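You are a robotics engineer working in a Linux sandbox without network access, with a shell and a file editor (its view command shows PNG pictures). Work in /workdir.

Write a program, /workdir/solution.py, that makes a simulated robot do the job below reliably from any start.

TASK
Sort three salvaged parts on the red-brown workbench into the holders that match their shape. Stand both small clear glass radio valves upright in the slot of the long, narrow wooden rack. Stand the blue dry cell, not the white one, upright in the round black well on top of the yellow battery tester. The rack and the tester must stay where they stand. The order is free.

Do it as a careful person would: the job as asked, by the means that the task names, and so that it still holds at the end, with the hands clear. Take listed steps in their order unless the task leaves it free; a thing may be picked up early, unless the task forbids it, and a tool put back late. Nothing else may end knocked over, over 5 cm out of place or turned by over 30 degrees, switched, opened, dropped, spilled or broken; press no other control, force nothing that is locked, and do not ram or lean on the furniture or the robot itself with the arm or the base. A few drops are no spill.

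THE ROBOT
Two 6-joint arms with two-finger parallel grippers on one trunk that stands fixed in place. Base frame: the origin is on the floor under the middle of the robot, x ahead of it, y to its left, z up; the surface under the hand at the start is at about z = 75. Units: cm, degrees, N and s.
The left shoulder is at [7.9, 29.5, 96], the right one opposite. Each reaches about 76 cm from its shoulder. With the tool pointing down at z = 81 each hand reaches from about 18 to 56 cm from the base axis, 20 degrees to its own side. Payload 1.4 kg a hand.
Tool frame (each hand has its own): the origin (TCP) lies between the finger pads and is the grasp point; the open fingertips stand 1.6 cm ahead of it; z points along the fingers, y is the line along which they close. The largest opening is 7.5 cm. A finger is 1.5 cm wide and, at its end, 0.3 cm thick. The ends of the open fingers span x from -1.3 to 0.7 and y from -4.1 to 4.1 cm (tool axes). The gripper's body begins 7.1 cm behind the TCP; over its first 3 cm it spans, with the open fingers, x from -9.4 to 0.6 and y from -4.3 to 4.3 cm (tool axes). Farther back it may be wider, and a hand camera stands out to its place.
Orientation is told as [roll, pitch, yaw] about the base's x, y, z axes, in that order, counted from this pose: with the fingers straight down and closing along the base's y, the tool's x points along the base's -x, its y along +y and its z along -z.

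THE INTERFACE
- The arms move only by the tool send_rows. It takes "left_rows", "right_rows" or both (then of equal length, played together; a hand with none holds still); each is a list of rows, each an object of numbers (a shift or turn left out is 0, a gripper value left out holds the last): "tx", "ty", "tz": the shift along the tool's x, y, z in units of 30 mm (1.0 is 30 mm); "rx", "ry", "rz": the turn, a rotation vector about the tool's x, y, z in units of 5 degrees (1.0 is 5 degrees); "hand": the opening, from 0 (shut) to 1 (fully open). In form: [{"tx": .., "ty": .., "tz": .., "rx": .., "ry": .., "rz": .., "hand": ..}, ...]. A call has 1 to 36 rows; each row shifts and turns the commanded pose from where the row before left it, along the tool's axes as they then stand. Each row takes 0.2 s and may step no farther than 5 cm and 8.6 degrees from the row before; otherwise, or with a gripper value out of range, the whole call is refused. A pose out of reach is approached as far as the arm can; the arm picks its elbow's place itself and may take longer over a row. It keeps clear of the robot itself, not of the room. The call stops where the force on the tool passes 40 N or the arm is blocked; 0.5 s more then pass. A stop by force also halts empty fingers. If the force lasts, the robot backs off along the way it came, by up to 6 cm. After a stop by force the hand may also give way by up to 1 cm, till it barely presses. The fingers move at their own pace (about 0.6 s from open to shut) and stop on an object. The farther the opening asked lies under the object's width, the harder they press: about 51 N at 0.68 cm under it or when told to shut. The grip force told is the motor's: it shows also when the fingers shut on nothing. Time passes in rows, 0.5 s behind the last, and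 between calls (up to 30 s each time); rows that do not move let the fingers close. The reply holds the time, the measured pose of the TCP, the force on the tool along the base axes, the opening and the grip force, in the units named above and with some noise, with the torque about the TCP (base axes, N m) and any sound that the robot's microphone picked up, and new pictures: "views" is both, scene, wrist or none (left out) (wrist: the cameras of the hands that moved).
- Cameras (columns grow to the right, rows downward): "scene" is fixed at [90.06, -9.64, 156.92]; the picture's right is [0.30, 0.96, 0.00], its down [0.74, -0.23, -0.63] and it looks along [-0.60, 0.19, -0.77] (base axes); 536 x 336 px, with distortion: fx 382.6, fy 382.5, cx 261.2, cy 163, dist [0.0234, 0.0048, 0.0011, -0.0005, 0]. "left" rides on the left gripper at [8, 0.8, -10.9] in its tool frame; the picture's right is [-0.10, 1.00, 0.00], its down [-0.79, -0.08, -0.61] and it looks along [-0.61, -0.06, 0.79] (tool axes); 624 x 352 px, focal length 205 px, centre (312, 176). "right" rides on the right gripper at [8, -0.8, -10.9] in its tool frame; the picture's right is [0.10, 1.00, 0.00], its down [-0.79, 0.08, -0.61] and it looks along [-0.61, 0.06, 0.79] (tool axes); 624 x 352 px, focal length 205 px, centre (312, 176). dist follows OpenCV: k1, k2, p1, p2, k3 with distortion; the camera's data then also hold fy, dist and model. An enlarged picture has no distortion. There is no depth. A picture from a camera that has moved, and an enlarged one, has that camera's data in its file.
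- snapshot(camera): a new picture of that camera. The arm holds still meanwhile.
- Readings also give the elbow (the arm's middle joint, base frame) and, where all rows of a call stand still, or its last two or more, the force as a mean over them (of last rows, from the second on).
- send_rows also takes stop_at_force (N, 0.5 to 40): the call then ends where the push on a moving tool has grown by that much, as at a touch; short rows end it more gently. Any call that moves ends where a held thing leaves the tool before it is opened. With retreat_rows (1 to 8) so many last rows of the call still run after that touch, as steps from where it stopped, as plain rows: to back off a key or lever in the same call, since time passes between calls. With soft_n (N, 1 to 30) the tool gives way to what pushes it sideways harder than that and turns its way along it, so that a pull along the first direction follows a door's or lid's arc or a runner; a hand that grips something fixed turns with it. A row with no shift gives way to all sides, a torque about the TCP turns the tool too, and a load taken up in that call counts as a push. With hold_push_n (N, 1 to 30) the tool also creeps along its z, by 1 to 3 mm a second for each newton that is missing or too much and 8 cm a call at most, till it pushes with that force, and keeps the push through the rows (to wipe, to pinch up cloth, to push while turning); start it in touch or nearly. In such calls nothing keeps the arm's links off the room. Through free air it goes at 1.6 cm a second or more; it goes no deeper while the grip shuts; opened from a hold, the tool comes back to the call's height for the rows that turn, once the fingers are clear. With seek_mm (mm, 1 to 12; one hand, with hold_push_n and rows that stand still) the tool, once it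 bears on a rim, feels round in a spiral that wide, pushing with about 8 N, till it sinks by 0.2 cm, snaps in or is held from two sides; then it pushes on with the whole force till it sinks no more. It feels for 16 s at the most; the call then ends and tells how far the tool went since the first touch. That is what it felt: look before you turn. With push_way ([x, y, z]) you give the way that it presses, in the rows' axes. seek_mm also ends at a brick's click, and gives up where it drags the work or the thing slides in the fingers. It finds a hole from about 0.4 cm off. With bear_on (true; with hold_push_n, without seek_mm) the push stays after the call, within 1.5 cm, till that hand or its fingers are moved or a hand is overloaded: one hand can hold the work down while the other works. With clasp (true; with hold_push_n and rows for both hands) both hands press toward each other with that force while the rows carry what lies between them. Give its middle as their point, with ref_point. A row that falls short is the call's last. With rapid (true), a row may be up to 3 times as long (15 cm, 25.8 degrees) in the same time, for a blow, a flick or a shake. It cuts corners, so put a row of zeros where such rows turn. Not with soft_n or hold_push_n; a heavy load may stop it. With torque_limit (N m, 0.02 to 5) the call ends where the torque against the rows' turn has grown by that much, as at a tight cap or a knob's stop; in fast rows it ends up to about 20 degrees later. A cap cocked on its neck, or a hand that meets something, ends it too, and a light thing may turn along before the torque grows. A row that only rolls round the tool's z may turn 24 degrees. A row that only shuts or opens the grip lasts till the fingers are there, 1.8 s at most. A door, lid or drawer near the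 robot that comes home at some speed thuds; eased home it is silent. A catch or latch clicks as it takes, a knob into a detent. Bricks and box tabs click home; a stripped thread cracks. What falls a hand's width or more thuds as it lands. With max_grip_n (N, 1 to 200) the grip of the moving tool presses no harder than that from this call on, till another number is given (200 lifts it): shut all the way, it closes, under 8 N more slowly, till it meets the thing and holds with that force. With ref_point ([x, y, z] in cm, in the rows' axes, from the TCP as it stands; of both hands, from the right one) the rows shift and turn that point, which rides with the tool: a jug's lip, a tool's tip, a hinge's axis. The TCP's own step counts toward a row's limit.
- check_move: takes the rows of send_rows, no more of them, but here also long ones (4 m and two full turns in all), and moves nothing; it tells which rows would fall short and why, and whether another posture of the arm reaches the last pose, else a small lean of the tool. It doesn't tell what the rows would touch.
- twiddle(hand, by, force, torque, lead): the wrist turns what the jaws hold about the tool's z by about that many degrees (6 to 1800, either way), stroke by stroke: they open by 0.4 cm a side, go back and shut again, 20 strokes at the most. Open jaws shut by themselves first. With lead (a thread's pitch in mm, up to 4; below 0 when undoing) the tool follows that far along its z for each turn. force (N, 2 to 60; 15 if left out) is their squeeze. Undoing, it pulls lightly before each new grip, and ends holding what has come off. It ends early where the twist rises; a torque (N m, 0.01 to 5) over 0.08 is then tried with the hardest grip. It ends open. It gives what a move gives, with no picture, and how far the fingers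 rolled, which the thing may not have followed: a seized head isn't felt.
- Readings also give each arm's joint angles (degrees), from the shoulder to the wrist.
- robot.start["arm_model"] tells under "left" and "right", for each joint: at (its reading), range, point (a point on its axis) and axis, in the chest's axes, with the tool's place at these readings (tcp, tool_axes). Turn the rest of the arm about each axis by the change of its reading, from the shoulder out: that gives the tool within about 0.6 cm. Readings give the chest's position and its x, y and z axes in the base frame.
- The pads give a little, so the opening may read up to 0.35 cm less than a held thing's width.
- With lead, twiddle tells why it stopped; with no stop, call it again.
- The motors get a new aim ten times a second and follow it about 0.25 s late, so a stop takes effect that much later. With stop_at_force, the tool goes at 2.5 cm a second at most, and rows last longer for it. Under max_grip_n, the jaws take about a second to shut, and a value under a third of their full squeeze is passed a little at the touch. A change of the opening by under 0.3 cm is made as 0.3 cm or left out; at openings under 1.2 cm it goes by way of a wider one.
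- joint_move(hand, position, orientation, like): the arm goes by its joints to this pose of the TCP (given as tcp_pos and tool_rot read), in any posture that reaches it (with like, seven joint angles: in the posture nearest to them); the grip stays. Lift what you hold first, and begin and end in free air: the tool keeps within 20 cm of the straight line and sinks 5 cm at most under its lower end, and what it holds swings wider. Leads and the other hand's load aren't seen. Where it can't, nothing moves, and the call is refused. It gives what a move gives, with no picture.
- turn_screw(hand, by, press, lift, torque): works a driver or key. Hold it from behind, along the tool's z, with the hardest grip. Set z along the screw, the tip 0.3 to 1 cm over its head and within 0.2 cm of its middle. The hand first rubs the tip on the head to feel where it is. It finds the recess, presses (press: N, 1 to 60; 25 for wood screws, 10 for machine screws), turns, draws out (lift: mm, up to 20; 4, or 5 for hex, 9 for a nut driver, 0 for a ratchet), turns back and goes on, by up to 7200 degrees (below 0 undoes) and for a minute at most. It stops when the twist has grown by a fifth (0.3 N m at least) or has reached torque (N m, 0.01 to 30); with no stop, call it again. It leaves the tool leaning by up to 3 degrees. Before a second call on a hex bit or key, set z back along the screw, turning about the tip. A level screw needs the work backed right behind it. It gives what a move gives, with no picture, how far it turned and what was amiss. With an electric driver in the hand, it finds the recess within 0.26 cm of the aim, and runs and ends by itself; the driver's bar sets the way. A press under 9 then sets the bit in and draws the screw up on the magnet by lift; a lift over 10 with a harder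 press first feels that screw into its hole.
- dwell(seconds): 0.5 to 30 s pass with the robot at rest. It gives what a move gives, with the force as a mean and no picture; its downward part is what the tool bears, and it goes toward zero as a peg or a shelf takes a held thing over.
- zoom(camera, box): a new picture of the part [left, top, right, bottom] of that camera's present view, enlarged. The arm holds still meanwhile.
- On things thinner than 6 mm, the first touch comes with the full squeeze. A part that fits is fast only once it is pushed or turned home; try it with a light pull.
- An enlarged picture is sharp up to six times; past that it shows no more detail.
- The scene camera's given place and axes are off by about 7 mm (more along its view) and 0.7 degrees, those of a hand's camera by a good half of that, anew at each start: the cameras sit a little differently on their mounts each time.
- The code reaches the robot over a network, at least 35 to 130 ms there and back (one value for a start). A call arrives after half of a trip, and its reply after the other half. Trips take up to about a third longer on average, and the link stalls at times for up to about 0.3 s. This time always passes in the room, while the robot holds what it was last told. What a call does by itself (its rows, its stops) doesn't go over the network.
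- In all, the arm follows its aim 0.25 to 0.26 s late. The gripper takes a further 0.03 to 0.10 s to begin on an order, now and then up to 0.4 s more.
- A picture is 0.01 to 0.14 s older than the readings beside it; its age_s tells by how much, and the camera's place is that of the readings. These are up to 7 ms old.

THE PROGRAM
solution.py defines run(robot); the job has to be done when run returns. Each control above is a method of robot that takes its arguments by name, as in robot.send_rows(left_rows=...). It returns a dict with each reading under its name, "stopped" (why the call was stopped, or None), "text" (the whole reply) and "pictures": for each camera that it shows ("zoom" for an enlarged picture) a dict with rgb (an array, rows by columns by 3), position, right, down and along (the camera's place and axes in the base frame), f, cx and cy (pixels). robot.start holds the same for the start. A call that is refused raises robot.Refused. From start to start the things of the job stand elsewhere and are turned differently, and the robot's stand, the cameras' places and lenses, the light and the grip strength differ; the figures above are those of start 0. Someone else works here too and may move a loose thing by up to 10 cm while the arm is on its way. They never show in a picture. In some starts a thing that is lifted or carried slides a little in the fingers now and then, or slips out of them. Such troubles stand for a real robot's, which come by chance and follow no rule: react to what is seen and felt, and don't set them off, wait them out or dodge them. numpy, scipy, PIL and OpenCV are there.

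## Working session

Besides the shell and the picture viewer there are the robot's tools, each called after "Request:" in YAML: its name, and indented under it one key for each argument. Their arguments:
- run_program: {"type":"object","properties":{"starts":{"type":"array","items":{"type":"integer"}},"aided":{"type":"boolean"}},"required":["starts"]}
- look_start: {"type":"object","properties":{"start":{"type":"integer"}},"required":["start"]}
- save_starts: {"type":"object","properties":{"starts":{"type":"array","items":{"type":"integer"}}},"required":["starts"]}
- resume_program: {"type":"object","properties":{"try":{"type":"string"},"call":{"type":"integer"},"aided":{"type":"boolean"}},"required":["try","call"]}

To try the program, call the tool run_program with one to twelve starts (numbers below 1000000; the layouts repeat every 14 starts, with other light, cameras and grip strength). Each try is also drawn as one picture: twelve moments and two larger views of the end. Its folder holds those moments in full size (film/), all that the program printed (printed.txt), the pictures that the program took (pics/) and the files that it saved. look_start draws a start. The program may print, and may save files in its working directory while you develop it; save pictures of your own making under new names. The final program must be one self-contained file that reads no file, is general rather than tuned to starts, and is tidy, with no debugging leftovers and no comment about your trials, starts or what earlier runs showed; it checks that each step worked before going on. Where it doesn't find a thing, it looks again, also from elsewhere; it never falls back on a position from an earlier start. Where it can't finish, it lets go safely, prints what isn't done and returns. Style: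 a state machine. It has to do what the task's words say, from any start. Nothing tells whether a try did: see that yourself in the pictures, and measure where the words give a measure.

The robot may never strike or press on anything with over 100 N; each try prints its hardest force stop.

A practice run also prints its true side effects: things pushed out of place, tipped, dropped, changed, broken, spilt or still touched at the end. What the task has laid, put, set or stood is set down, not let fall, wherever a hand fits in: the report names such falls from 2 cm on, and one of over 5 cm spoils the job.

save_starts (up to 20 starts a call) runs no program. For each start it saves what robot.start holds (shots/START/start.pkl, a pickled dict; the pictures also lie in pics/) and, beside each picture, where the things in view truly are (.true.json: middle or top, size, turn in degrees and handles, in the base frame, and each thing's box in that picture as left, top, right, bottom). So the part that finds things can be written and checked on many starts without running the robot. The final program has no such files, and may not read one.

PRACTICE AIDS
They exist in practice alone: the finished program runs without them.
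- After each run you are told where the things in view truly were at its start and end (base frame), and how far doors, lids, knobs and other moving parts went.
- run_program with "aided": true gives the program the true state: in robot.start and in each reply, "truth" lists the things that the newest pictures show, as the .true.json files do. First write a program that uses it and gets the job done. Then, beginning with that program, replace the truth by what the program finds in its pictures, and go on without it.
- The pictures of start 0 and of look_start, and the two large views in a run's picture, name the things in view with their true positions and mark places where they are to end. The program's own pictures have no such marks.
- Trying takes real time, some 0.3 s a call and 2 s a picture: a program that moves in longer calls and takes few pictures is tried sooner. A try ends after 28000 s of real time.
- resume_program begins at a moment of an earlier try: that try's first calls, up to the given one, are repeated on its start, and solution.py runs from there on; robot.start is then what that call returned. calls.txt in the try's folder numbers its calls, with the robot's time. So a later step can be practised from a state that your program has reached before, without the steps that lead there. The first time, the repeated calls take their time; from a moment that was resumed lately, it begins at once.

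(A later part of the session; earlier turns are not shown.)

Request:
run_program:
  starts: [39,40,41,42,43,44,45,46,47,48,49,51]

```text
start 39: the program ran to its end; ended at 266 s after 226 calls; force stops 0; side effects: none; picture: runs/017_start39/film.png
truly, at the start (base frame, cm): preamp valve middle [68.8, 16.6, 77.7], turned -16.0 degrees; valve rack top [60.8, 5.7, 75.5], turned 45.0 degrees; output valve middle [54.7, 11.6, 77.7], turned 82.0 degrees; dry cell middle [52.3, 5.7, 77.4], turned 71.0 degrees; battery tester well top [53.5, -13.2, 78.0], turned -135.0 degrees; battery tester test button middle [51.1, -15.7, 78.3], slid to -0.0 (shut 0.0, open 0.2); watch head middle [36.8, -28.4, 75.9], turned -124.0 degrees; dry cell middle [47.4, -26.2, 77.4], turned -15.0 degrees; battery tester middle [54.4, -16.3, 77.3], turned -135.0 degrees; watch head middle [31.1, -34.1, 75.9], turned -135.0 degrees; cherry bench middle drawer middle [43.6, -4.7, 64.2], slid to 0.0 (shut 0.0, open 32.0); watch bracelet middle [39.5, -37.2, 75.8], turned -47.0 degrees; watch head middle [25.5, -39.7, 75.9], turned -124.0 degrees; watch tray middle [30.8, -40.7, 75.6], turned -135.0 degrees; valve rack middle [60.8, 5.7, 75.9], turned 45.0 degrees; watch bracelet middle [30.3, -46.4, 75.8], turned -47.0 degrees
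truly, at the end (base frame, cm): preamp valve middle [63.7, 8.1, 78.2], turned -35.0 degrees; valve rack top [60.8, 5.7, 75.5], turned 45.0 degrees; output valve middle [58.7, 3.2, 78.2], turned 64.0 degrees; dry cell middle [53.7, -13.2, 80.4], turned 43.0 degrees; battery tester well top [53.5, -13.2, 78.0], turned -135.0 degrees; watch head middle [25.5, -39.7, 75.9], turned -124.0 degrees; watch head middle [31.1, -34.1, 75.9], turned -135.0 degrees; watch tray middle [30.8, -40.7, 75.6], turned -135.0 degrees; watch bracelet middle [30.3, -46.4, 75.8], turned -47.0 degrees; watch head middle [19.8, -45.4, 75.9], turned -145.0 degrees; watch bracelet middle [39.5, -37.2, 75.8], turned -47.0 degrees; watch head middle [36.8, -28.4, 75.9], turned -124.0 degrees; cross screwdriver middle [48.1, -45.3, 76.5], turned 50.0 degrees; dry cell middle [47.4, -26.2, 77.4], turned -15.0 degrees; timegrapher start button middle [29.2, -63.1, 77.8], slid to -0.0 (shut 0.0, open 0.2); camera battery middle [10.6, -57.3, 76.0], turned -115.0 degrees
truly, parts that move: battery tester test button slides from 0 (shut) to 2 (open) mm: -0 at the start, -0 to -0 on the way, -0 at the end; cherry bench middle drawer slides from 0 (shut) to 320 (open) mm: 0 at the start, 0 to 0 on the way, 0 at the end; timegrapher lift angle knob turns from 0 (shut) to 180 (open) degrees: 90 at the start, 90 to 90 on the way, 90 at the end; timegrapher start button slides from 0 (shut) to 2 (open) mm: -0 at the start, -0 to -0 on the way, -0 at the end; valve tester test button slides from 0 (shut) to 2 (open) mm: -0 at the start, -0 to -0 on the way, -0 at the end; cherry bench left drawer slides from 0 (shut) to 320 (open) mm: 0 at the start, 0 to 0 on the way, 0 at the end
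 SAGhRC SHAGhRC SAGhRC SF 227

start 40: the program ran to its end; ended at 381 s after 331 calls; force stops 0; side effects: none; picture: runs/017_start40/film.png
truly, at the start (base frame, cm): preamp valve middle [71.6, 13.8, 77.7], turned -67.0 degrees; valve rack top [64.3, 2.1, 75.5], turned 45.0 degrees; output valve middle [48.6, 6.9, 77.7], turned 96.0 degrees; dry cell middle [33.3, -7.1, 77.4], turned -135.0 degrees; battery tester well top [57.1, -16.8, 78.0], turned -135.0 degrees; watch head middle [40.3, -32.0, 75.9], turned -124.0 degrees; watch head middle [34.6, -37.6, 75.9], turned -135.0 degrees; battery tester test button middle [54.6, -19.2, 78.3], slid to -0.0 (shut 0.0, open 0.2); dry cell middle [50.9, -29.7, 77.4], turned -15.0 degrees; watch head middle [29.0, -43.3, 75.9], turned -124.0 degrees; battery tester middle [58.0, -19.8, 77.3], turned -135.0 degrees; watch bracelet middle [43.1, -40.7, 75.8], turned -47.0 degrees; watch tray middle [34.3, -44.2, 75.6], turned -135.0 degrees; watch head middle [23.3, -48.9, 75.9], turned -145.0 degrees; cherry bench middle drawer middle [47.2, -8.3, 64.2], slid to 0.0 (shut 0.0, open 32.0); watch bracelet middle [33.9, -49.9, 75.8], turned -47.0 degrees
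truly, at the end (base frame, cm): preamp valve middle [65.3, 2.6, 78.2], turned -84.0 degrees; valve rack top [64.3, 2.1, 75.5], turned 45.0 degrees; output valve middle [60.7, -1.6, 78.2], turned 55.0 degrees; dry cell middle [57.2, -16.7, 80.4], turned -157.0 degrees; battery tester well top [57.1, -16.7, 78.0], turned -135.0 degrees; watch head middle [29.0, -43.3, 75.9], turned -124.0 degrees; watch head middle [34.6, -37.6, 75.9], turned -135.0 degrees; watch tray middle [34.3, -44.2, 75.6], turned -135.0 degrees; watch head middle [23.3, -48.9, 75.9], turned -145.0 degrees; watch head middle [40.3, -32.0, 75.9], turned -124.0 degrees; watch bracelet middle [33.9, -49.9, 75.8], turned -47.0 degrees; watch bracelet middle [43.1, -40.7, 75.8], turned -47.0 degrees; dry cell middle [50.9, -29.7, 77.4], turned -15.0 degrees; cross screwdriver middle [51.6, -48.8, 76.5], turned 50.0 degrees; camera battery middle [14.1, -60.8, 76.0], turned -115.0 degrees; timegrapher start button middle [32.7, -66.7, 77.8], slid to -0.0 (shut 0.0, open 0.2)
truly, parts that move: battery tester test button slides from 0 (shut) to 2 (open) mm: -0 at the start, -0 to -0 on the way, -0 at the end; cherry bench middle drawer slides from 0 (shut) to 320 (open) mm: 0 at the start, 0 to 0 on the way, 0 at the end; timegrapher start button slides from 0 (shut) to 2 (open) mm: -0 at the start, -0 to -0 on the way, -0 at the end; valve tester test button slides from 0 (shut) to 2 (open) mm: -0 at the start, -0 to -0 on the way, -0 at the end; cherry bench left drawer slides from 0 (shut) to 320 (open) mm: 0 at the start, 0 to 0 on the way, 0 at the end; record cleaner fluid pump slides from 0 (shut) to 8 (open) mm: -0 at the start, -0 to -0 on the way, -0 at the end
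 SHAG SHAGhRC SHAGhRC SHAGhbRC SF 332

start 41: the program ran to its end; ended at 244 s after 242 calls; force stops 0; side effects: none; picture: runs/017_start41/film.png
truly, at the start (base frame, cm): preamp valve middle [67.8, 11.0, 77.7], turned 37.0 degrees; valve rack top [57.3, -4.9, 75.5], turned 45.0 degrees; output valve middle [43.2, -11.0, 77.7], turned -93.0 degrees; dry cell middle [46.8, -8.5, 77.4], turned 41.0 degrees; battery tester well top [50.0, -23.8, 78.0], turned -135.0 degrees; battery tester test button middle [47.5, -26.3, 78.3], slid to -0.0 (shut 0.0, open 0.2); watch head middle [33.2, -39.0, 75.9], turned -124.0 degrees; dry cell middle [43.8, -36.8, 77.4], turned -15.0 degrees; battery tester middle [50.9, -26.9, 77.3], turned -135.0 degrees; watch head middle [27.6, -44.7, 75.9], turned -135.0 degrees; cherry bench middle drawer middle [40.1, -15.3, 64.2], slid to 0.0 (shut 0.0, open 32.0); watch bracelet middle [36.0, -47.8, 75.8], turned -47.0 degrees; watch head middle [21.9, -50.3, 75.9], turned -124.0 degrees; valve rack middle [57.3, -4.9, 75.9], turned 45.0 degrees; watch tray middle [27.2, -51.3, 75.6], turned -135.0 degrees
truly, at the end (base frame, cm): preamp valve middle [60.2, -2.3, 78.2], turned 25.0 degrees; valve rack top [57.3, -4.9, 75.5], turned 45.0 degrees; output valve middle [55.3, -7.1, 78.2], turned -95.0 degrees; dry cell middle [50.0, -23.9, 80.4], turned 46.0 degrees; battery tester well top [50.0, -23.8, 78.0], turned -135.0 degrees; watch head middle [33.2, -39.0, 75.9], turned -124.0 degrees; watch head middle [27.6, -44.7, 75.9], turned -135.0 degrees; dry cell middle [43.8, -36.8, 77.4], turned -15.0 degrees; watch bracelet middle [36.0, -47.8, 75.8], turned -47.0 degrees; watch head middle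 [21.9, -50.3, 75.9], turned -124.0 degrees; watch tray middle [27.2, -51.3, 75.6], turned -135.0 degrees; battery tester test button middle [47.5, -26.3, 78.3], slid to -0.0 (shut 0.0, open 0.2); watch bracelet middle [26.8, -57.0, 75.8], turned -47.0 degrees; watch head middle [16.3, -56.0, 75.9], turned -145.0 degrees; battery tester middle [50.9, -26.9, 77.3], turned -135.0 degrees; cross screwdriver middle [44.5, -55.9, 76.5], turned 50.0 degrees
truly, parts that move: battery tester test button slides from 0 (shut) to 2 (open) mm: -0 at the start, -0 to -0 on the way, -0 at the end; cherry bench middle drawer slides from 0 (shut) to 320 (open) mm: 0 at the start, 0 to 0 on the way, 0 at the end; valve tester test button slides from 0 (shut) to 2 (open) mm: -0 at the start, -0 to -0 on the way, -0 at the end; record cleaner fluid pump slides from 0 (shut) to 8 (open) mm: -0 at the start, -0 to -0 on the way, -0 at the end; cherry bench left drawer slides from 0 (shut) to 320 (open) mm: 0 at the start, 0 to 0 on the way, 0 at the end
 SAGhRC SAGhbbRC SAGhbRC SF 243

start 42: the program ran to its end; ended at 221 s after 212 calls; force stops 0; side effects: none; picture: runs/017_start42/film.png
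truly, at the start (base frame, cm): preamp valve middle [59.3, 22.8, 77.7], turned -111.0 degrees; valve rack top [57.3, 2.1, 75.5], turned 45.0 degrees; output valve middle [47.5, 20.8, 77.7], turned -166.0 degrees; dry cell middle [28.0, 2.5, 77.4], turned -133.0 degrees; battery tester well top [50.0, -16.8, 78.0], turned -135.0 degrees; battery tester test button middle [47.5, -19.2, 78.3], slid to -0.0 (shut 0.0, open 0.2); battery tester middle [50.9, -19.8, 77.3], turned -135.0 degrees; watch head middle [33.2, -32.0, 75.9], turned -124.0 degrees; dry cell middle [43.8, -29.7, 77.4], turned -15.0 degrees; cherry bench middle drawer middle [40.1, -8.3, 64.2], slid to 0.0 (shut 0.0, open 32.0); watch head middle [27.6, -37.6, 75.9], turned -135.0 degrees; valve rack middle [57.3, 2.1, 75.9], turned 45.0 degrees; watch bracelet middle [36.0, -40.7, 75.8], turned -47.0 degrees; watch head middle [21.9, -43.3, 75.9], turned -124.0 degrees; watch tray middle [27.2, -44.2, 75.6], turned -135.0 degrees; fuzz circuit board clamped in its holder middle [65.1, -5.7, 76.6], turned -135.0 degrees
truly, at the end (base frame, cm): preamp valve middle [60.9, 5.4, 78.2], turned -128.0 degrees; valve rack top [57.3, 2.1, 75.5], turned 45.0 degrees; output valve middle [55.1, 0.0, 78.2], turned 175.0 degrees; dry cell middle [50.2, -16.7, 80.4], turned -172.0 degrees; battery tester well top [50.0, -16.8, 78.0], turned -135.0 degrees; watch head middle [27.6, -37.6, 75.9], turned -135.0 degrees; watch head middle [33.2, -32.0, 75.9], turned -124.0 degrees; watch head middle [21.9, -43.3, 75.9], turned -124.0 degrees; watch tray middle [27.2, -44.2, 75.6], turned -135.0 degrees; watch bracelet middle [36.0, -40.7, 75.8], turned -47.0 degrees; watch bracelet middle [26.8, -49.9,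 75.8], turned -47.0 degrees; dry cell middle [43.8, -29.7, 77.4], turned -15.0 degrees; watch head middle [16.3, -48.9, 75.9], turned -145.0 degrees; cross screwdriver middle [44.5, -48.8, 76.5], turned 50.0 degrees; battery tester test button middle [47.5, -19.2, 78.3], slid to -0.0 (shut 0.0, open 0.2); ultrasonic cleaner start button middle [51.1, -53.9, 78.2], slid to -0.0 (shut 0.0, open 0.2)
truly, parts that move: battery tester test button slides from 0 (shut) to 2 (open) mm: -0 at the start, -0 to -0 on the way, -0 at the end; cherry bench middle drawer slides from 0 (shut) to 320 (open) mm: 0 at the start, 0 to 0 on the way, 0 at the end; ultrasonic cleaner start button slides from 0 (shut) to 2 (open) mm: -0 at the start, -0 to -0 on the way, -0 at the end
 SAGhbRC SAGhRC SAGhRC SF 213

start 43: the program ran to its end; ended at 235 s after 215 calls; force stops 0; side effects: none; picture: runs/017_start43/film.png
truly, at the start (base frame, cm): preamp valve middle [47.1, 19.5, 77.7], turned 53.0 degrees; valve rack top [60.8, 5.7, 75.5], turned 45.0 degrees; output valve middle [44.8, 1.1, 77.7], turned -174.0 degrees; dry cell middle [39.5, -9.6, 77.4], turned 6.0 degrees; battery tester well top [53.5, -13.2, 78.0], turned -135.0 degrees; watch head middle [36.8, -28.4, 75.9], turned -124.0 degrees; dry cell middle [47.4, -26.2, 77.4], turned -15.0 degrees; battery tester test button middle [51.1, -15.7, 78.3], slid to -0.0 (shut 0.0, open 0.2); watch head middle [31.1, -34.1, 75.9], turned -135.0 degrees; battery tester middle [54.4, -16.3, 77.3], turned -135.0 degrees; watch bracelet middle [39.5, -37.2, 75.8], turned -47.0 degrees; watch tray middle [30.8, -40.7, 75.6], turned -135.0 degrees; watch head middle [25.5, -39.7, 75.9], turned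 -124.0 degrees; watch bracelet middle [30.3, -46.4, 75.8], turned -47.0 degrees; cherry bench middle drawer middle [43.6, -4.7, 64.2], slid to 0.0 (shut 0.0, open 32.0); cross screwdriver middle [48.1, -45.3, 76.5], turned 50.0 degrees
truly, at the end (base frame, cm): preamp valve middle [64.4, 8.8, 78.2], turned 47.0 degrees; valve rack top [60.8, 5.7, 75.5], turned 45.0 degrees; output valve middle [59.1, 3.9, 78.2], turned -163.0 degrees; dry cell middle [53.6, -13.2, 80.4], turned -7.0 degrees; battery tester well top [53.5, -13.2, 78.0], turned -135.0 degrees; watch head middle [25.5, -39.7, 75.9], turned -124.0 degrees; watch head middle [31.1, -34.1, 75.9], turned -135.0 degrees; watch tray middle [30.8, -40.7, 75.6], turned -135.0 degrees; watch bracelet middle [30.3, -46.4, 75.8], turned -47.0 degrees; watch head middle [19.8, -45.4, 75.9], turned -145.0 degrees; watch bracelet middle [39.5, -37.2, 75.8], turned -47.0 degrees; watch head middle [36.8, -28.4, 75.9], turned -124.0 degrees; cross screwdriver middle [48.1, -45.3, 76.5], turned 50.0 degrees; dry cell middle [47.4, -26.2, 77.4], turned -15.0 degrees; timegrapher start button middle [29.2, -63.1, 77.8], slid to -0.0 (shut 0.0, open 0.2); camera battery middle [10.6, -57.3, 76.0], turned -115.0 degrees
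truly, parts that move: battery tester test button slides from 0 (shut) to 2 (open) mm: -0 at the start, -0 to -0 on the way, -0 at the end; cherry bench middle drawer slides from 0 (shut) to 320 (open) mm: 0 at the start, 0 to 0 on the way, 0 at the end; ultrasonic cleaner start button slides from 0 (shut) to 2 (open) mm: -0 at the start, -0 to -0 on the way, -0 at the end; timegrapher start button slides from 0 (shut) to 2 (open) mm: -0 at the start, -0 to -0 on the way, -0 at the end
 SAGhRC SAGhbRC SAGhRC SF 216

start 44: the program ran to its end; ended at 208 s after 183 calls; force stops 0; side effects: none; picture: runs/017_start44/film.png
truly, at the start (base frame, cm): preamp valve middle [49.5, 2.0, 77.7], turned -95.0 degrees; valve rack top [53.7, -1.4, 75.5], turned 45.0 degrees; output valve middle [38.7, -2.2, 77.7], turned -111.0 degrees; dry cell middle [32.1, -5.4, 77.4], turned 150.0 degrees; battery tester well top [46.5, -20.3, 78.0], turned -135.0 degrees; battery tester test button middle [44.0, -22.8, 78.3], slid to -0.0 (shut 0.0, open 0.2); battery tester middle [47.4, -23.3, 77.3], turned -135.0 degrees; dry cell middle [40.3, -33.2, 77.4], turned -15.0 degrees; watch head middle [29.7, -35.5, 75.9], turned -124.0 degrees; valve rack middle [53.7, -1.4, 75.9], turned 45.0 degrees; cherry bench middle drawer middle [36.6, -11.8, 64.2], slid to 0.0 (shut 0.0, open 32.0); watch head middle [24.0, -41.2, 75.9], turned -135.0 degrees; watch bracelet middle [32.5, -44.2, 75.8], turned -47.0 degrees; fuzz circuit board clamped in its holder middle [61.5, -9.2, 76.6], turned -135.0 degrees; watch tray middle [23.7, -47.7, 75.6], turned -135.0 degrees; soldering iron rest middle [65.8, -29.0, 77.6], turned -135.0 degrees
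truly, at the end (base frame, cm): preamp valve middle [56.7, 1.1, 78.2], turned -78.0 degrees; valve rack top [53.7, -1.4, 75.5], turned 45.0 degrees; output valve middle [51.1, -3.8, 78.2], turned -134.0 degrees; dry cell middle [46.6, -20.2, 80.4], turned 116.0 degrees; battery tester well top [46.5, -20.3, 78.0], turned -135.0 degrees; watch head middle [29.7, -35.5, 75.9], turned -124.0 degrees; watch head middle [24.0, -41.2, 75.9], turned -135.0 degrees; watch bracelet middle [32.5, -44.2, 75.8], turned -47.0 degrees; dry cell middle [40.3, -33.2, 77.4], turned -15.0 degrees; watch tray middle [23.7, -47.7, 75.6], turned -135.0 degrees; watch head middle [18.4, -46.8, 75.9], turned -124.0 degrees; watch bracelet middle [23.3, -53.4, 75.8], turned -47.0 degrees; cross screwdriver middle [41.0, -52.3, 76.5], turned 50.0 degrees; battery tester test button middle [44.0, -22.8, 78.3], slid to -0.0 (shut 0.0, open 0.2); watch head middle [12.7, -52.5, 75.9], turned -145.0 degrees; battery tester middle [47.4, -23.3, 77.3], turned -135.0 degrees
truly, parts that move: battery tester test button slides from 0 (shut) to 2 (open) mm: -0 at the start, -0 to -0 on the way, -0 at the end; cherry bench middle drawer slides from 0 (shut) to 320 (open) mm: 0 at the start, 0 to 0 on the way, 0 at the end; valve tester test button slides from 0 (shut) to 2 (open) mm: -0 at the start, -0 to -0 on the way, -0 at the end
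 SAGhRC SAGhRC SAGhRC SF 184

start 45: the program ran to its end; ended at 230 s after 210 calls; force stops 0; side effects: none; picture: runs/017_start45/film.png
truly, at the start (base frame, cm): preamp valve middle [52.5, 13.8, 77.7], turned 145.0 degrees; valve rack top [60.8, 5.7, 75.5], turned 45.0 degrees; output valve middle [48.1, 5.4, 77.7], turned 52.0 degrees; dry cell middle [42.4, -9.9, 77.4], turned -45.0 degrees; battery tester well top [53.5, -13.2, 78.0], turned -135.0 degrees; watch head middle [36.8, -28.4, 75.9], turned -124.0 degrees; battery tester test button middle [51.1, -15.7, 78.3], slid to -0.0 (shut 0.0, open 0.2); dry cell middle [47.4, -26.2, 77.4], turned -15.0 degrees; watch head middle [31.1, -34.1, 75.9], turned -135.0 degrees; battery tester middle [54.4, -16.3, 77.3], turned -135.0 degrees; watch bracelet middle [39.5, -37.2, 75.8], turned -47.0 degrees; watch head middle [25.5, -39.7, 75.9], turned -124.0 degrees; watch tray middle [30.8, -40.7, 75.6], turned -135.0 degrees; cherry bench middle drawer middle [43.6, -4.7, 64.2], slid to 0.0 (shut 0.0, open 32.0); watch bracelet middle [30.3, -46.4, 75.8], turned -47.0 degrees; watch head middle [19.8, -45.4, 75.9], turned -145.0 degrees
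truly, at the end (base frame, cm): preamp valve middle [64.6, 9.4, 78.2], turned 145.0 degrees; valve rack top [60.8, 5.7, 75.5], turned 45.0 degrees; output valve middle [59.4, 3.9, 78.2], turned 55.0 degrees; dry cell middle [53.7, -13.1, 80.4], turned -55.0 degrees; battery tester well top [53.5, -13.2, 78.0], turned -135.0 degrees; watch head middle [25.5, -39.7, 75.9], turned -124.0 degrees; watch head middle [31.1, -34.1, 75.9], turned -135.0 degrees; watch tray middle [30.8, -40.7, 75.6], turned -135.0 degrees; watch bracelet middle [30.3, -46.4, 75.8], turned -47.0 degrees; watch head middle [19.8, -45.4, 75.9], turned -145.0 degrees; watch bracelet middle [39.5, -37.2, 75.8], turned -47.0 degrees; watch head middle [36.8, -28.4, 75.9], turned -124.0 degrees; cross screwdriver middle [48.1, -45.3, 76.5], turned 50.0 degrees; dry cell middle [47.4, -26.2, 77.4], turned -15.0 degrees; timegrapher start button middle [29.2, -63.1, 77.8], slid to -0.0 (shut 0.0, open 0.2); camera battery middle [10.6, -57.3, 76.0], turned -115.0 degrees
truly, parts that move: battery tester test button slides from 0 (shut) to 2 (open) mm: -0 at the start, -0 to -0 on the way, -0 at the end; cherry bench middle drawer slides from 0 (shut) to 320 (open) mm: 0 at the start, 0 to 0 on the way, 0 at the end; timegrapher lift angle knob turns from 0 (shut) to 180 (open) degrees: 90 at the start, 90 to 90 on the way, 90 at the end; timegrapher start button slides from 0 (shut) to 2 (open) mm: -0 at the start, -0 to -0 on the way, -0 at the end
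 SAGhRC SAGhRC SAGhbRC SF 211

start 46: the program ran to its end; ended at 248 s after 214 calls; force stops 0; side effects: none; picture: runs/017_start46/film.png
truly, at the start (base frame, cm): preamp valve middle [71.3, 16.6, 77.7], turned 28.0 degrees; valve rack top [60.8, 5.7, 75.5], turned 45.0 degrees; output valve middle [46.6, 17.8, 77.7], turned -124.0 degrees; dry cell middle [41.7, -13.1, 77.4], turned 148.0 degrees; battery tester well top [53.5, -13.2, 78.0], turned -135.0 degrees; battery tester test button middle [51.1, -15.7, 78.3], slid to -0.0 (shut 0.0, open 0.2); watch head middle [36.8, -28.4, 75.9], turned -124.0 degrees; dry cell middle [47.4, -26.1, 77.4], turned -15.0 degrees; battery tester middle [54.5, -16.2, 77.3], turned -135.0 degrees; watch head middle [31.1, -34.1, 75.9], turned -135.0 degrees; cherry bench middle drawer middle [43.6, -4.7, 64.2], slid to 0.0 (shut 0.0, open 32.0); watch bracelet middle [39.6, -37.1, 75.8], turned -47.0 degrees; valve rack middle [60.8, 5.7, 75.9], turned 45.0 degrees; watch head middle [25.5, -39.7, 75.9], turned -124.0 degrees; watch tray middle [30.8, -40.6, 75.6], turned -135.0 degrees; watch bracelet middle [30.4, -46.3, 75.8], turned -47.0 degrees
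truly, at the end (base frame, cm): preamp valve middle [64.5, 9.1, 78.2], turned 19.0 degrees; valve rack top [60.8, 5.7, 75.5], turned 45.0 degrees; output valve middle [58.9, 3.3, 78.2], turned -135.0 degrees; dry cell middle [53.6, -13.2, 80.4], turned 143.0 degrees; battery tester well top [53.5, -13.2, 78.0], turned -135.0 degrees; watch head middle [25.5, -39.7, 75.9], turned -124.0 degrees; watch head middle [31.1, -34.1, 75.9], turned -135.0 degrees; watch tray middle [30.8, -40.6, 75.6], turned -135.0 degrees; watch bracelet middle [30.4, -46.3, 75.8], turned -47.0 degrees; watch head middle [19.8, -45.4, 75.9], turned -145.0 degrees; watch bracelet middle [39.6, -37.1, 75.8], turned -47.0 degrees; watch head middle [36.8, -28.4, 75.9], turned -124.0 degrees; cross screwdriver middle [48.1, -45.2, 76.5], turned 50.0 degrees; dry cell middle [47.4, -26.1, 77.4], turned -15.0 degrees; timegrapher start button middle [29.2, -63.1, 77.8], slid to -0.0 (shut 0.0, open 0.2); timegrapher lift angle knob middle [25.3, -67.0, 78.3], turned to 90.0 degrees (shut 0.0, open 180.0)
truly, parts that move: battery tester test button slides from 0 (shut) to 2 (open) mm: -0 at the start, -0 to -0 on the way, -0 at the end; cherry bench middle drawer slides from 0 (shut) to 320 (open) mm: 0 at the start, 0 to 0 on the way, 0 at the end; ultrasonic cleaner start button slides from 0 (shut) to 2 (open) mm: -0 at the start, -0 to -0 on the way, -0 at the end; ultrasonic cleaner lid turns from 0 (shut) to 100 (open) degrees: -0 at the start, -0 to -0 on the way, -0 at the end; timegrapher start button slides from 0 (shut) to 2 (open) mm: -0 at the start, -0 to -0 on the way, -0 at the end; timegrapher lift angle knob turns from 0 (shut) to 180 (open) degrees: 90 at the start, 90 to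 90 on the way, 90 at the end
 SAGhRC SAGhbRC SAGhRC SF 215

start 47: the program ran to its end; ended at 218 s after 199 calls; force stops 0; side effects: none; picture: runs/017_start47/film.png
truly, at the start (base frame, cm): preamp valve middle [55.5, 24.1, 77.7], turned 40.0 degrees; valve rack top [64.3, 9.2, 75.5], turned 45.0 degrees; output valve middle [55.4, 16.0, 77.7], turned 161.0 degrees; dry cell middle [39.9, -10.4, 77.4], turned 134.0 degrees; battery tester well top [57.1, -9.7, 78.0], turned -135.0 degrees; watch head middle [40.3, -24.9, 75.9], turned -124.0 degrees; battery tester test button middle [54.6, -12.1, 78.3], slid to -0.0 (shut 0.0, open 0.2); watch head middle [34.7, -30.5, 75.9], turned -135.0 degrees; dry cell middle [50.9, -22.6, 77.4], turned -15.0 degrees; battery tester middle [58.0, -12.7, 77.3], turned -135.0 degrees; watch bracelet middle [43.1, -33.6, 75.8], turned -47.0 degrees; watch head middle [29.0, -36.2, 75.9], turned -124.0 degrees; watch tray middle [34.3, -37.1, 75.6], turned -135.0 degrees; cherry bench middle drawer middle [47.2, -1.2, 64.2], slid to 0.0 (shut 0.0, open 32.0); watch bracelet middle [33.9, -42.8, 75.8], turned -47.0 degrees; watch head middle [23.4, -41.9, 75.9], turned -145.0 degrees
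truly, at the end (base frame, cm): preamp valve middle [61.5, 6.1, 78.2], turned 24.0 degrees; valve rack top [64.3, 9.2, 75.5], turned 45.0 degrees; output valve middle [67.5, 11.9, 78.2], turned 159.0 degrees; dry cell middle [57.3, -9.6, 80.4], turned 126.0 degrees; battery tester well top [57.1, -9.7, 78.0], turned -135.0 degrees; watch head middle [29.0, -36.2, 75.9], turned -124.0 degrees; watch head middle [23.4, -41.9, 75.9], turned -145.0 degrees; watch tray middle [34.3, -37.1, 75.6], turned -135.0 degrees; watch bracelet middle [33.9, -42.8, 75.8], turned -47.0 degrees; watch head middle [34.7, -30.5, 75.9], turned -135.0 degrees; watch bracelet middle [43.1, -33.6, 75.8], turned -47.0 degrees; watch head middle [40.3, -24.9, 75.9], turned -124.0 degrees; timegrapher start button middle [32.8, -59.6, 77.8], slid to -0.0 (shut 0.0, open 0.2); camera battery middle [14.2, -53.7, 76.0], turned -115.0 degrees; cross screwdriver middle [51.6, -41.7, 76.5], turned 50.0 degrees; timegrapher lift angle knob middle [28.8, -63.4, 78.3], turned to 90.0 degrees (shut 0.0, open 180.0)
truly, parts that move: battery tester test button slides from 0 (shut) to 2 (open) mm: -0 at the start, -0 to -0 on the way, -0 at the end; cherry bench middle drawer slides from 0 (shut) to 320 (open) mm: 0 at the start, 0 to 0 on the way, 0 at the end; ultrasonic cleaner start button slides from 0 (shut) to 2 (open) mm: -0 at the start, -0 to -0 on the way, -0 at the end; timegrapher start button slides from 0 (shut) to 2 (open) mm: -0 at the start, -0 to -0 on the way, -0 at the end; timegrapher lift angle knob turns from 0 (shut) to 180 (open) degrees: 90 at the start, 90 to 90 on the way, 90 at the end
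 SAGhRC SAGhRC SAGhRC SF 200

start 48: the program ran to its end; ended at 239 s after 225 calls; force stops 0; side effects: none; picture: runs/017_start48/film.png
truly, at the start (base frame, cm): preamp valve middle [49.4, 9.4, 77.7], turned -169.0 degrees; valve rack top [57.3, -4.9, 75.5], turned 45.0 degrees; output valve middle [46.1, 5.2, 77.7], turned 105.0 degrees; dry cell middle [48.2, -15.0, 77.4], turned -40.0 degrees; battery tester well top [50.0, -23.8, 78.0], turned -135.0 degrees; battery tester test button middle [47.5, -26.3, 78.3], slid to -0.0 (shut 0.0, open 0.2); battery tester middle [50.9, -26.9, 77.3], turned -135.0 degrees; dry cell middle [43.8, -36.8, 77.4], turned -15.0 degrees; watch head middle [33.2, -39.0, 75.9], turned -124.0 degrees; cherry bench middle drawer middle [40.1, -15.3, 64.2], slid to 0.0 (shut 0.0, open 32.0); watch head middle [27.6, -44.7, 75.9], turned -135.0 degrees; valve rack middle [57.3, -4.9, 75.9], turned 45.0 degrees; watch bracelet middle [36.0, -47.8, 75.8], turned -47.0 degrees; fuzz circuit board clamped in its holder middle [65.1, -12.7, 76.6], turned -135.0 degrees; watch tray middle [27.2, -51.3, 75.6], turned -135.0 degrees; watch head middle [21.9, -50.3, 75.9], turned -124.0 degrees
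truly, at the end (base frame, cm): preamp valve middle [60.5, -2.2, 78.2], turned -172.0 degrees; valve rack top [57.3, -4.9, 75.5], turned 45.0 degrees; output valve middle [55.3, -6.8, 78.2], turned 89.0 degrees; dry cell middle [50.2, -23.8, 80.4], turned -52.0 degrees; battery tester well top [50.0, -23.8, 78.0], turned -135.0 degrees; watch head middle [33.2, -39.0, 75.9], turned -124.0 degrees; watch head middle [27.6, -44.7, 75.9], turned -135.0 degrees; watch bracelet middle [36.0, -47.8, 75.8], turned -47.0 degrees; dry cell middle [43.8, -36.8, 77.4], turned -15.0 degrees; watch head middle [21.9, -50.3, 75.9], turned -124.0 degrees; watch tray middle [27.2, -51.3, 75.6], turned -135.0 degrees; watch bracelet middle [26.8, -57.0, 75.8], turned -47.0 degrees; battery tester test button middle [47.5, -26.3, 78.3], slid to -0.0 (shut 0.0, open 0.2); watch head middle [16.3, -56.0, 75.9], turned -145.0 degrees; cross screwdriver middle [44.5, -55.9, 76.5], turned 50.0 degrees; battery tester middle [50.9, -26.9, 77.3], turned -135.0 degrees
truly, parts that move: battery tester test button slides from 0 (shut) to 2 (open) mm: -0 at the start, -0 to -0 on the way, -0 at the end; cherry bench middle drawer slides from 0 (shut) to 320 (open) mm: 0 at the start, 0 to 0 on the way, 0 at the end; cherry bench left drawer slides from 0 (shut) to 320 (open) mm: 0 at the start, 0 to 0 on the way, 0 at the end; valve tester test button slides from 0 (shut) to 2 (open) mm: -0 at the start, -0 to -0 on the way, -0 at the end
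 SAGhRC SAGhRC SAGhbRC SF 226

start 49: the program ran to its end; ended at 220 s after 208 calls; force stops 0; side effects: none; picture: runs/017_start49/film.png
truly, at the start (base frame, cm): preamp valve middle [54.2, 19.7, 77.7], turned -76.0 degrees; valve rack top [53.7, -1.4, 75.5], turned 45.0 degrees; output valve middle [47.1, 10.5, 77.7], turned 91.0 degrees; dry cell middle [33.2, -2.8, 77.4], turned 91.0 degrees; battery tester well top [46.5, -20.3, 78.0], turned -135.0 degrees; battery tester test button middle [44.0, -22.8, 78.3], slid to -0.0 (shut 0.0, open 0.2); battery tester middle [47.4, -23.3, 77.3], turned -135.0 degrees; watch head middle [29.7, -35.5, 75.9], turned -124.0 degrees; dry cell middle [40.3, -33.2, 77.4], turned -15.0 degrees; cherry bench middle drawer middle [36.6, -11.8, 64.2], slid to 0.0 (shut 0.0, open 32.0); valve rack middle [53.7, -1.4, 75.9], turned 45.0 degrees; watch head middle [24.0, -41.2, 75.9], turned -135.0 degrees; watch bracelet middle [32.5, -44.2, 75.8], turned -47.0 degrees; fuzz circuit board clamped in its holder middle [61.5, -9.2, 76.6], turned -135.0 degrees; watch head middle [18.4, -46.8, 75.9], turned -124.0 degrees
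truly, at the end (base frame, cm): preamp valve middle [57.4, 2.5, 78.2], turned -93.0 degrees; valve rack top [53.7, -1.4, 75.5], turned 45.0 degrees; output valve middle [52.0, -3.4, 78.2], turned 80.0 degrees; dry cell middle [46.6, -20.3, 80.4], turned 61.0 degrees; battery tester well top [46.5, -20.3, 78.0], turned -135.0 degrees; watch head middle [29.7, -35.5, 75.9], turned -124.0 degrees; watch head middle [24.0, -41.2, 75.9], turned -135.0 degrees; watch bracelet middle [32.5, -44.2, 75.8], turned -47.0 degrees; dry cell middle [40.3, -33.2, 77.4], turned -15.0 degrees; watch tray middle [23.7, -47.7, 75.6], turned -135.0 degrees; watch head middle [18.4, -46.8, 75.9], turned -124.0 degrees; watch bracelet middle [23.3, -53.4, 75.8], turned -47.0 degrees; battery tester test button middle [44.0, -22.8, 78.3], slid to -0.0 (shut 0.0, open 0.2); cross screwdriver middle [41.0, -52.3, 76.5], turned 50.0 degrees; watch head middle [12.7, -52.5, 75.9], turned -145.0 degrees; battery tester middle [47.4, -23.3, 77.3], turned -135.0 degrees
truly, parts that move: battery tester test button slides from 0 (shut) to 2 (open) mm: -0 at the start, -0 to -0 on the way, -0 at the end; cherry bench middle drawer slides from 0 (shut) to 320 (open) mm: 0 at the start, 0 to 0 on the way, 0 at the end; cherry bench left drawer slides from 0 (shut) to 320 (open) mm: 0 at the start, 0 to 0 on the way, 0 at the end
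 SAGhRC SAGhbRC SAGhRC SF 209

start 51: the program ran to its end; ended at 305 s after 252 calls; force stops 0; side effects: none; picture: runs/017_start51/film.png
truly, at the start (base frame, cm): preamp valve middle [32.5, 7.1, 77.7], turned 131.0 degrees; valve rack top [47.4, 14.8, 75.5], turned 135.0 degrees; output valve middle [35.9, -5.4, 77.7], turned -8.0 degrees; dry cell middle [64.3, -13.4, 77.4], turned 94.0 degrees; battery tester well top [66.3, 7.6, 78.0], turned -45.0 degrees; valve rack middle [47.4, 14.8, 75.9], turned 135.0 degrees; fuzz circuit board clamped in its holder middle [55.2, 22.6, 76.6], turned -45.0 degrees; single record middle [40.0, 38.5, 75.1], turned 45.0 degrees; record cleaner fluid pump middle [35.4, 54.4, 87.8], slid to -0.0 (shut 0.0, open 0.8); cherry bench left drawer middle [15.6, 39.9, 64.2], slid to 0.0 (shut 0.0, open 32.0); felt polishing pad middle [21.2, 52.3, 77.3], turned 45.0 degrees; battery tester test button middle [68.7, 5.1, 78.3], slid to -0.0 (shut 0.0, open 0.2); cherry bench middle drawer middle [57.8, -2.3, 64.2], slid to 0.0 (shut 0.0, open 32.0); battery tester middle [69.3, 8.5, 77.3], turned -45.0 degrees
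truly, at the end (base frame, cm): preamp valve middle [45.4, 16.8, 78.2], turned 154.0 degrees; valve rack top [47.4, 14.8, 75.5], turned 135.0 degrees; output valve middle [50.4, 11.8, 78.2], turned 21.0 degrees; dry cell middle [66.4, 7.5, 80.4], turned 108.0 degrees; battery tester well top [66.3, 7.6, 78.0], turned -45.0 degrees; record cleaner fluid pump middle [35.4, 54.4, 87.8], slid to -0.0 (shut 0.0, open 0.8); single record middle [40.0, 38.5, 75.1], turned 45.0 degrees; felt polishing pad middle [21.2, 52.3, 77.3], turned 45.0 degrees; record cleaner suction arm middle [47.7, 66.7, 90.4], turned to 0.0 degrees (shut 0.0, open 55.0); valve rack middle [47.4, 14.8, 75.9], turned 135.0 degrees; fuzz circuit board clamped in its holder middle [55.2, 22.6, 76.6], turned -45.0 degrees; valve tester type knob middle [62.6, 52.0, 82.8], turned to 0.0 degrees (shut 0.0, open 180.0); velvet record brush middle [8.5, 65.1, 76.7], turned 129.0 degrees; record cleaner platter middle [30.8, 78.1, 88.1], turned to 0.0 degrees (shut 0.0, open 360.0); record cleaner middle [33.3, 75.7, 81.0], turned -45.0 degrees; valve tester test button middle [67.9, 45.9, 82.3], slid to -0.0 (shut 0.0, open 0.2)
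truly, parts that move: record cleaner fluid pump slides from 0 (shut) to 8 (open) mm: -0 at the start, -0 to -0 on the way, -0 at the end; cherry bench left drawer slides from 0 (shut) to 320 (open) mm: 0 at the start, 0 to 0 on the way, 0 at the end; battery tester test button slides from 0 (shut) to 2 (open) mm: -0 at the start, -0 to -0 on the way, -0 at the end; cherry bench middle drawer slides from 0 (shut) to 320 (open) mm: 0 at the start, 0 to 0 on the way, 0 at the end; record cleaner suction arm turns from 0 (shut) to 55 (open) degrees: 0 at the start, 0 to 0 on the way, 0 at the end; valve tester type knob turns from 0 (shut) to 180 (open) degrees: 0 at the start, 0 to 0 on the way, 0 at the end; record cleaner platter turns from 0 (shut) to 360 (open) degrees: 0 at the start, 0 to 0 on the way, 0 at the end; record cleaner vacuum switch turns from -9 (shut) to 9 (open) degrees: -9 at the start, -9 to -9 on the way, -9 at the end
 SAGhRC SAGhRC SAGhR SAGhRC SF 253
```

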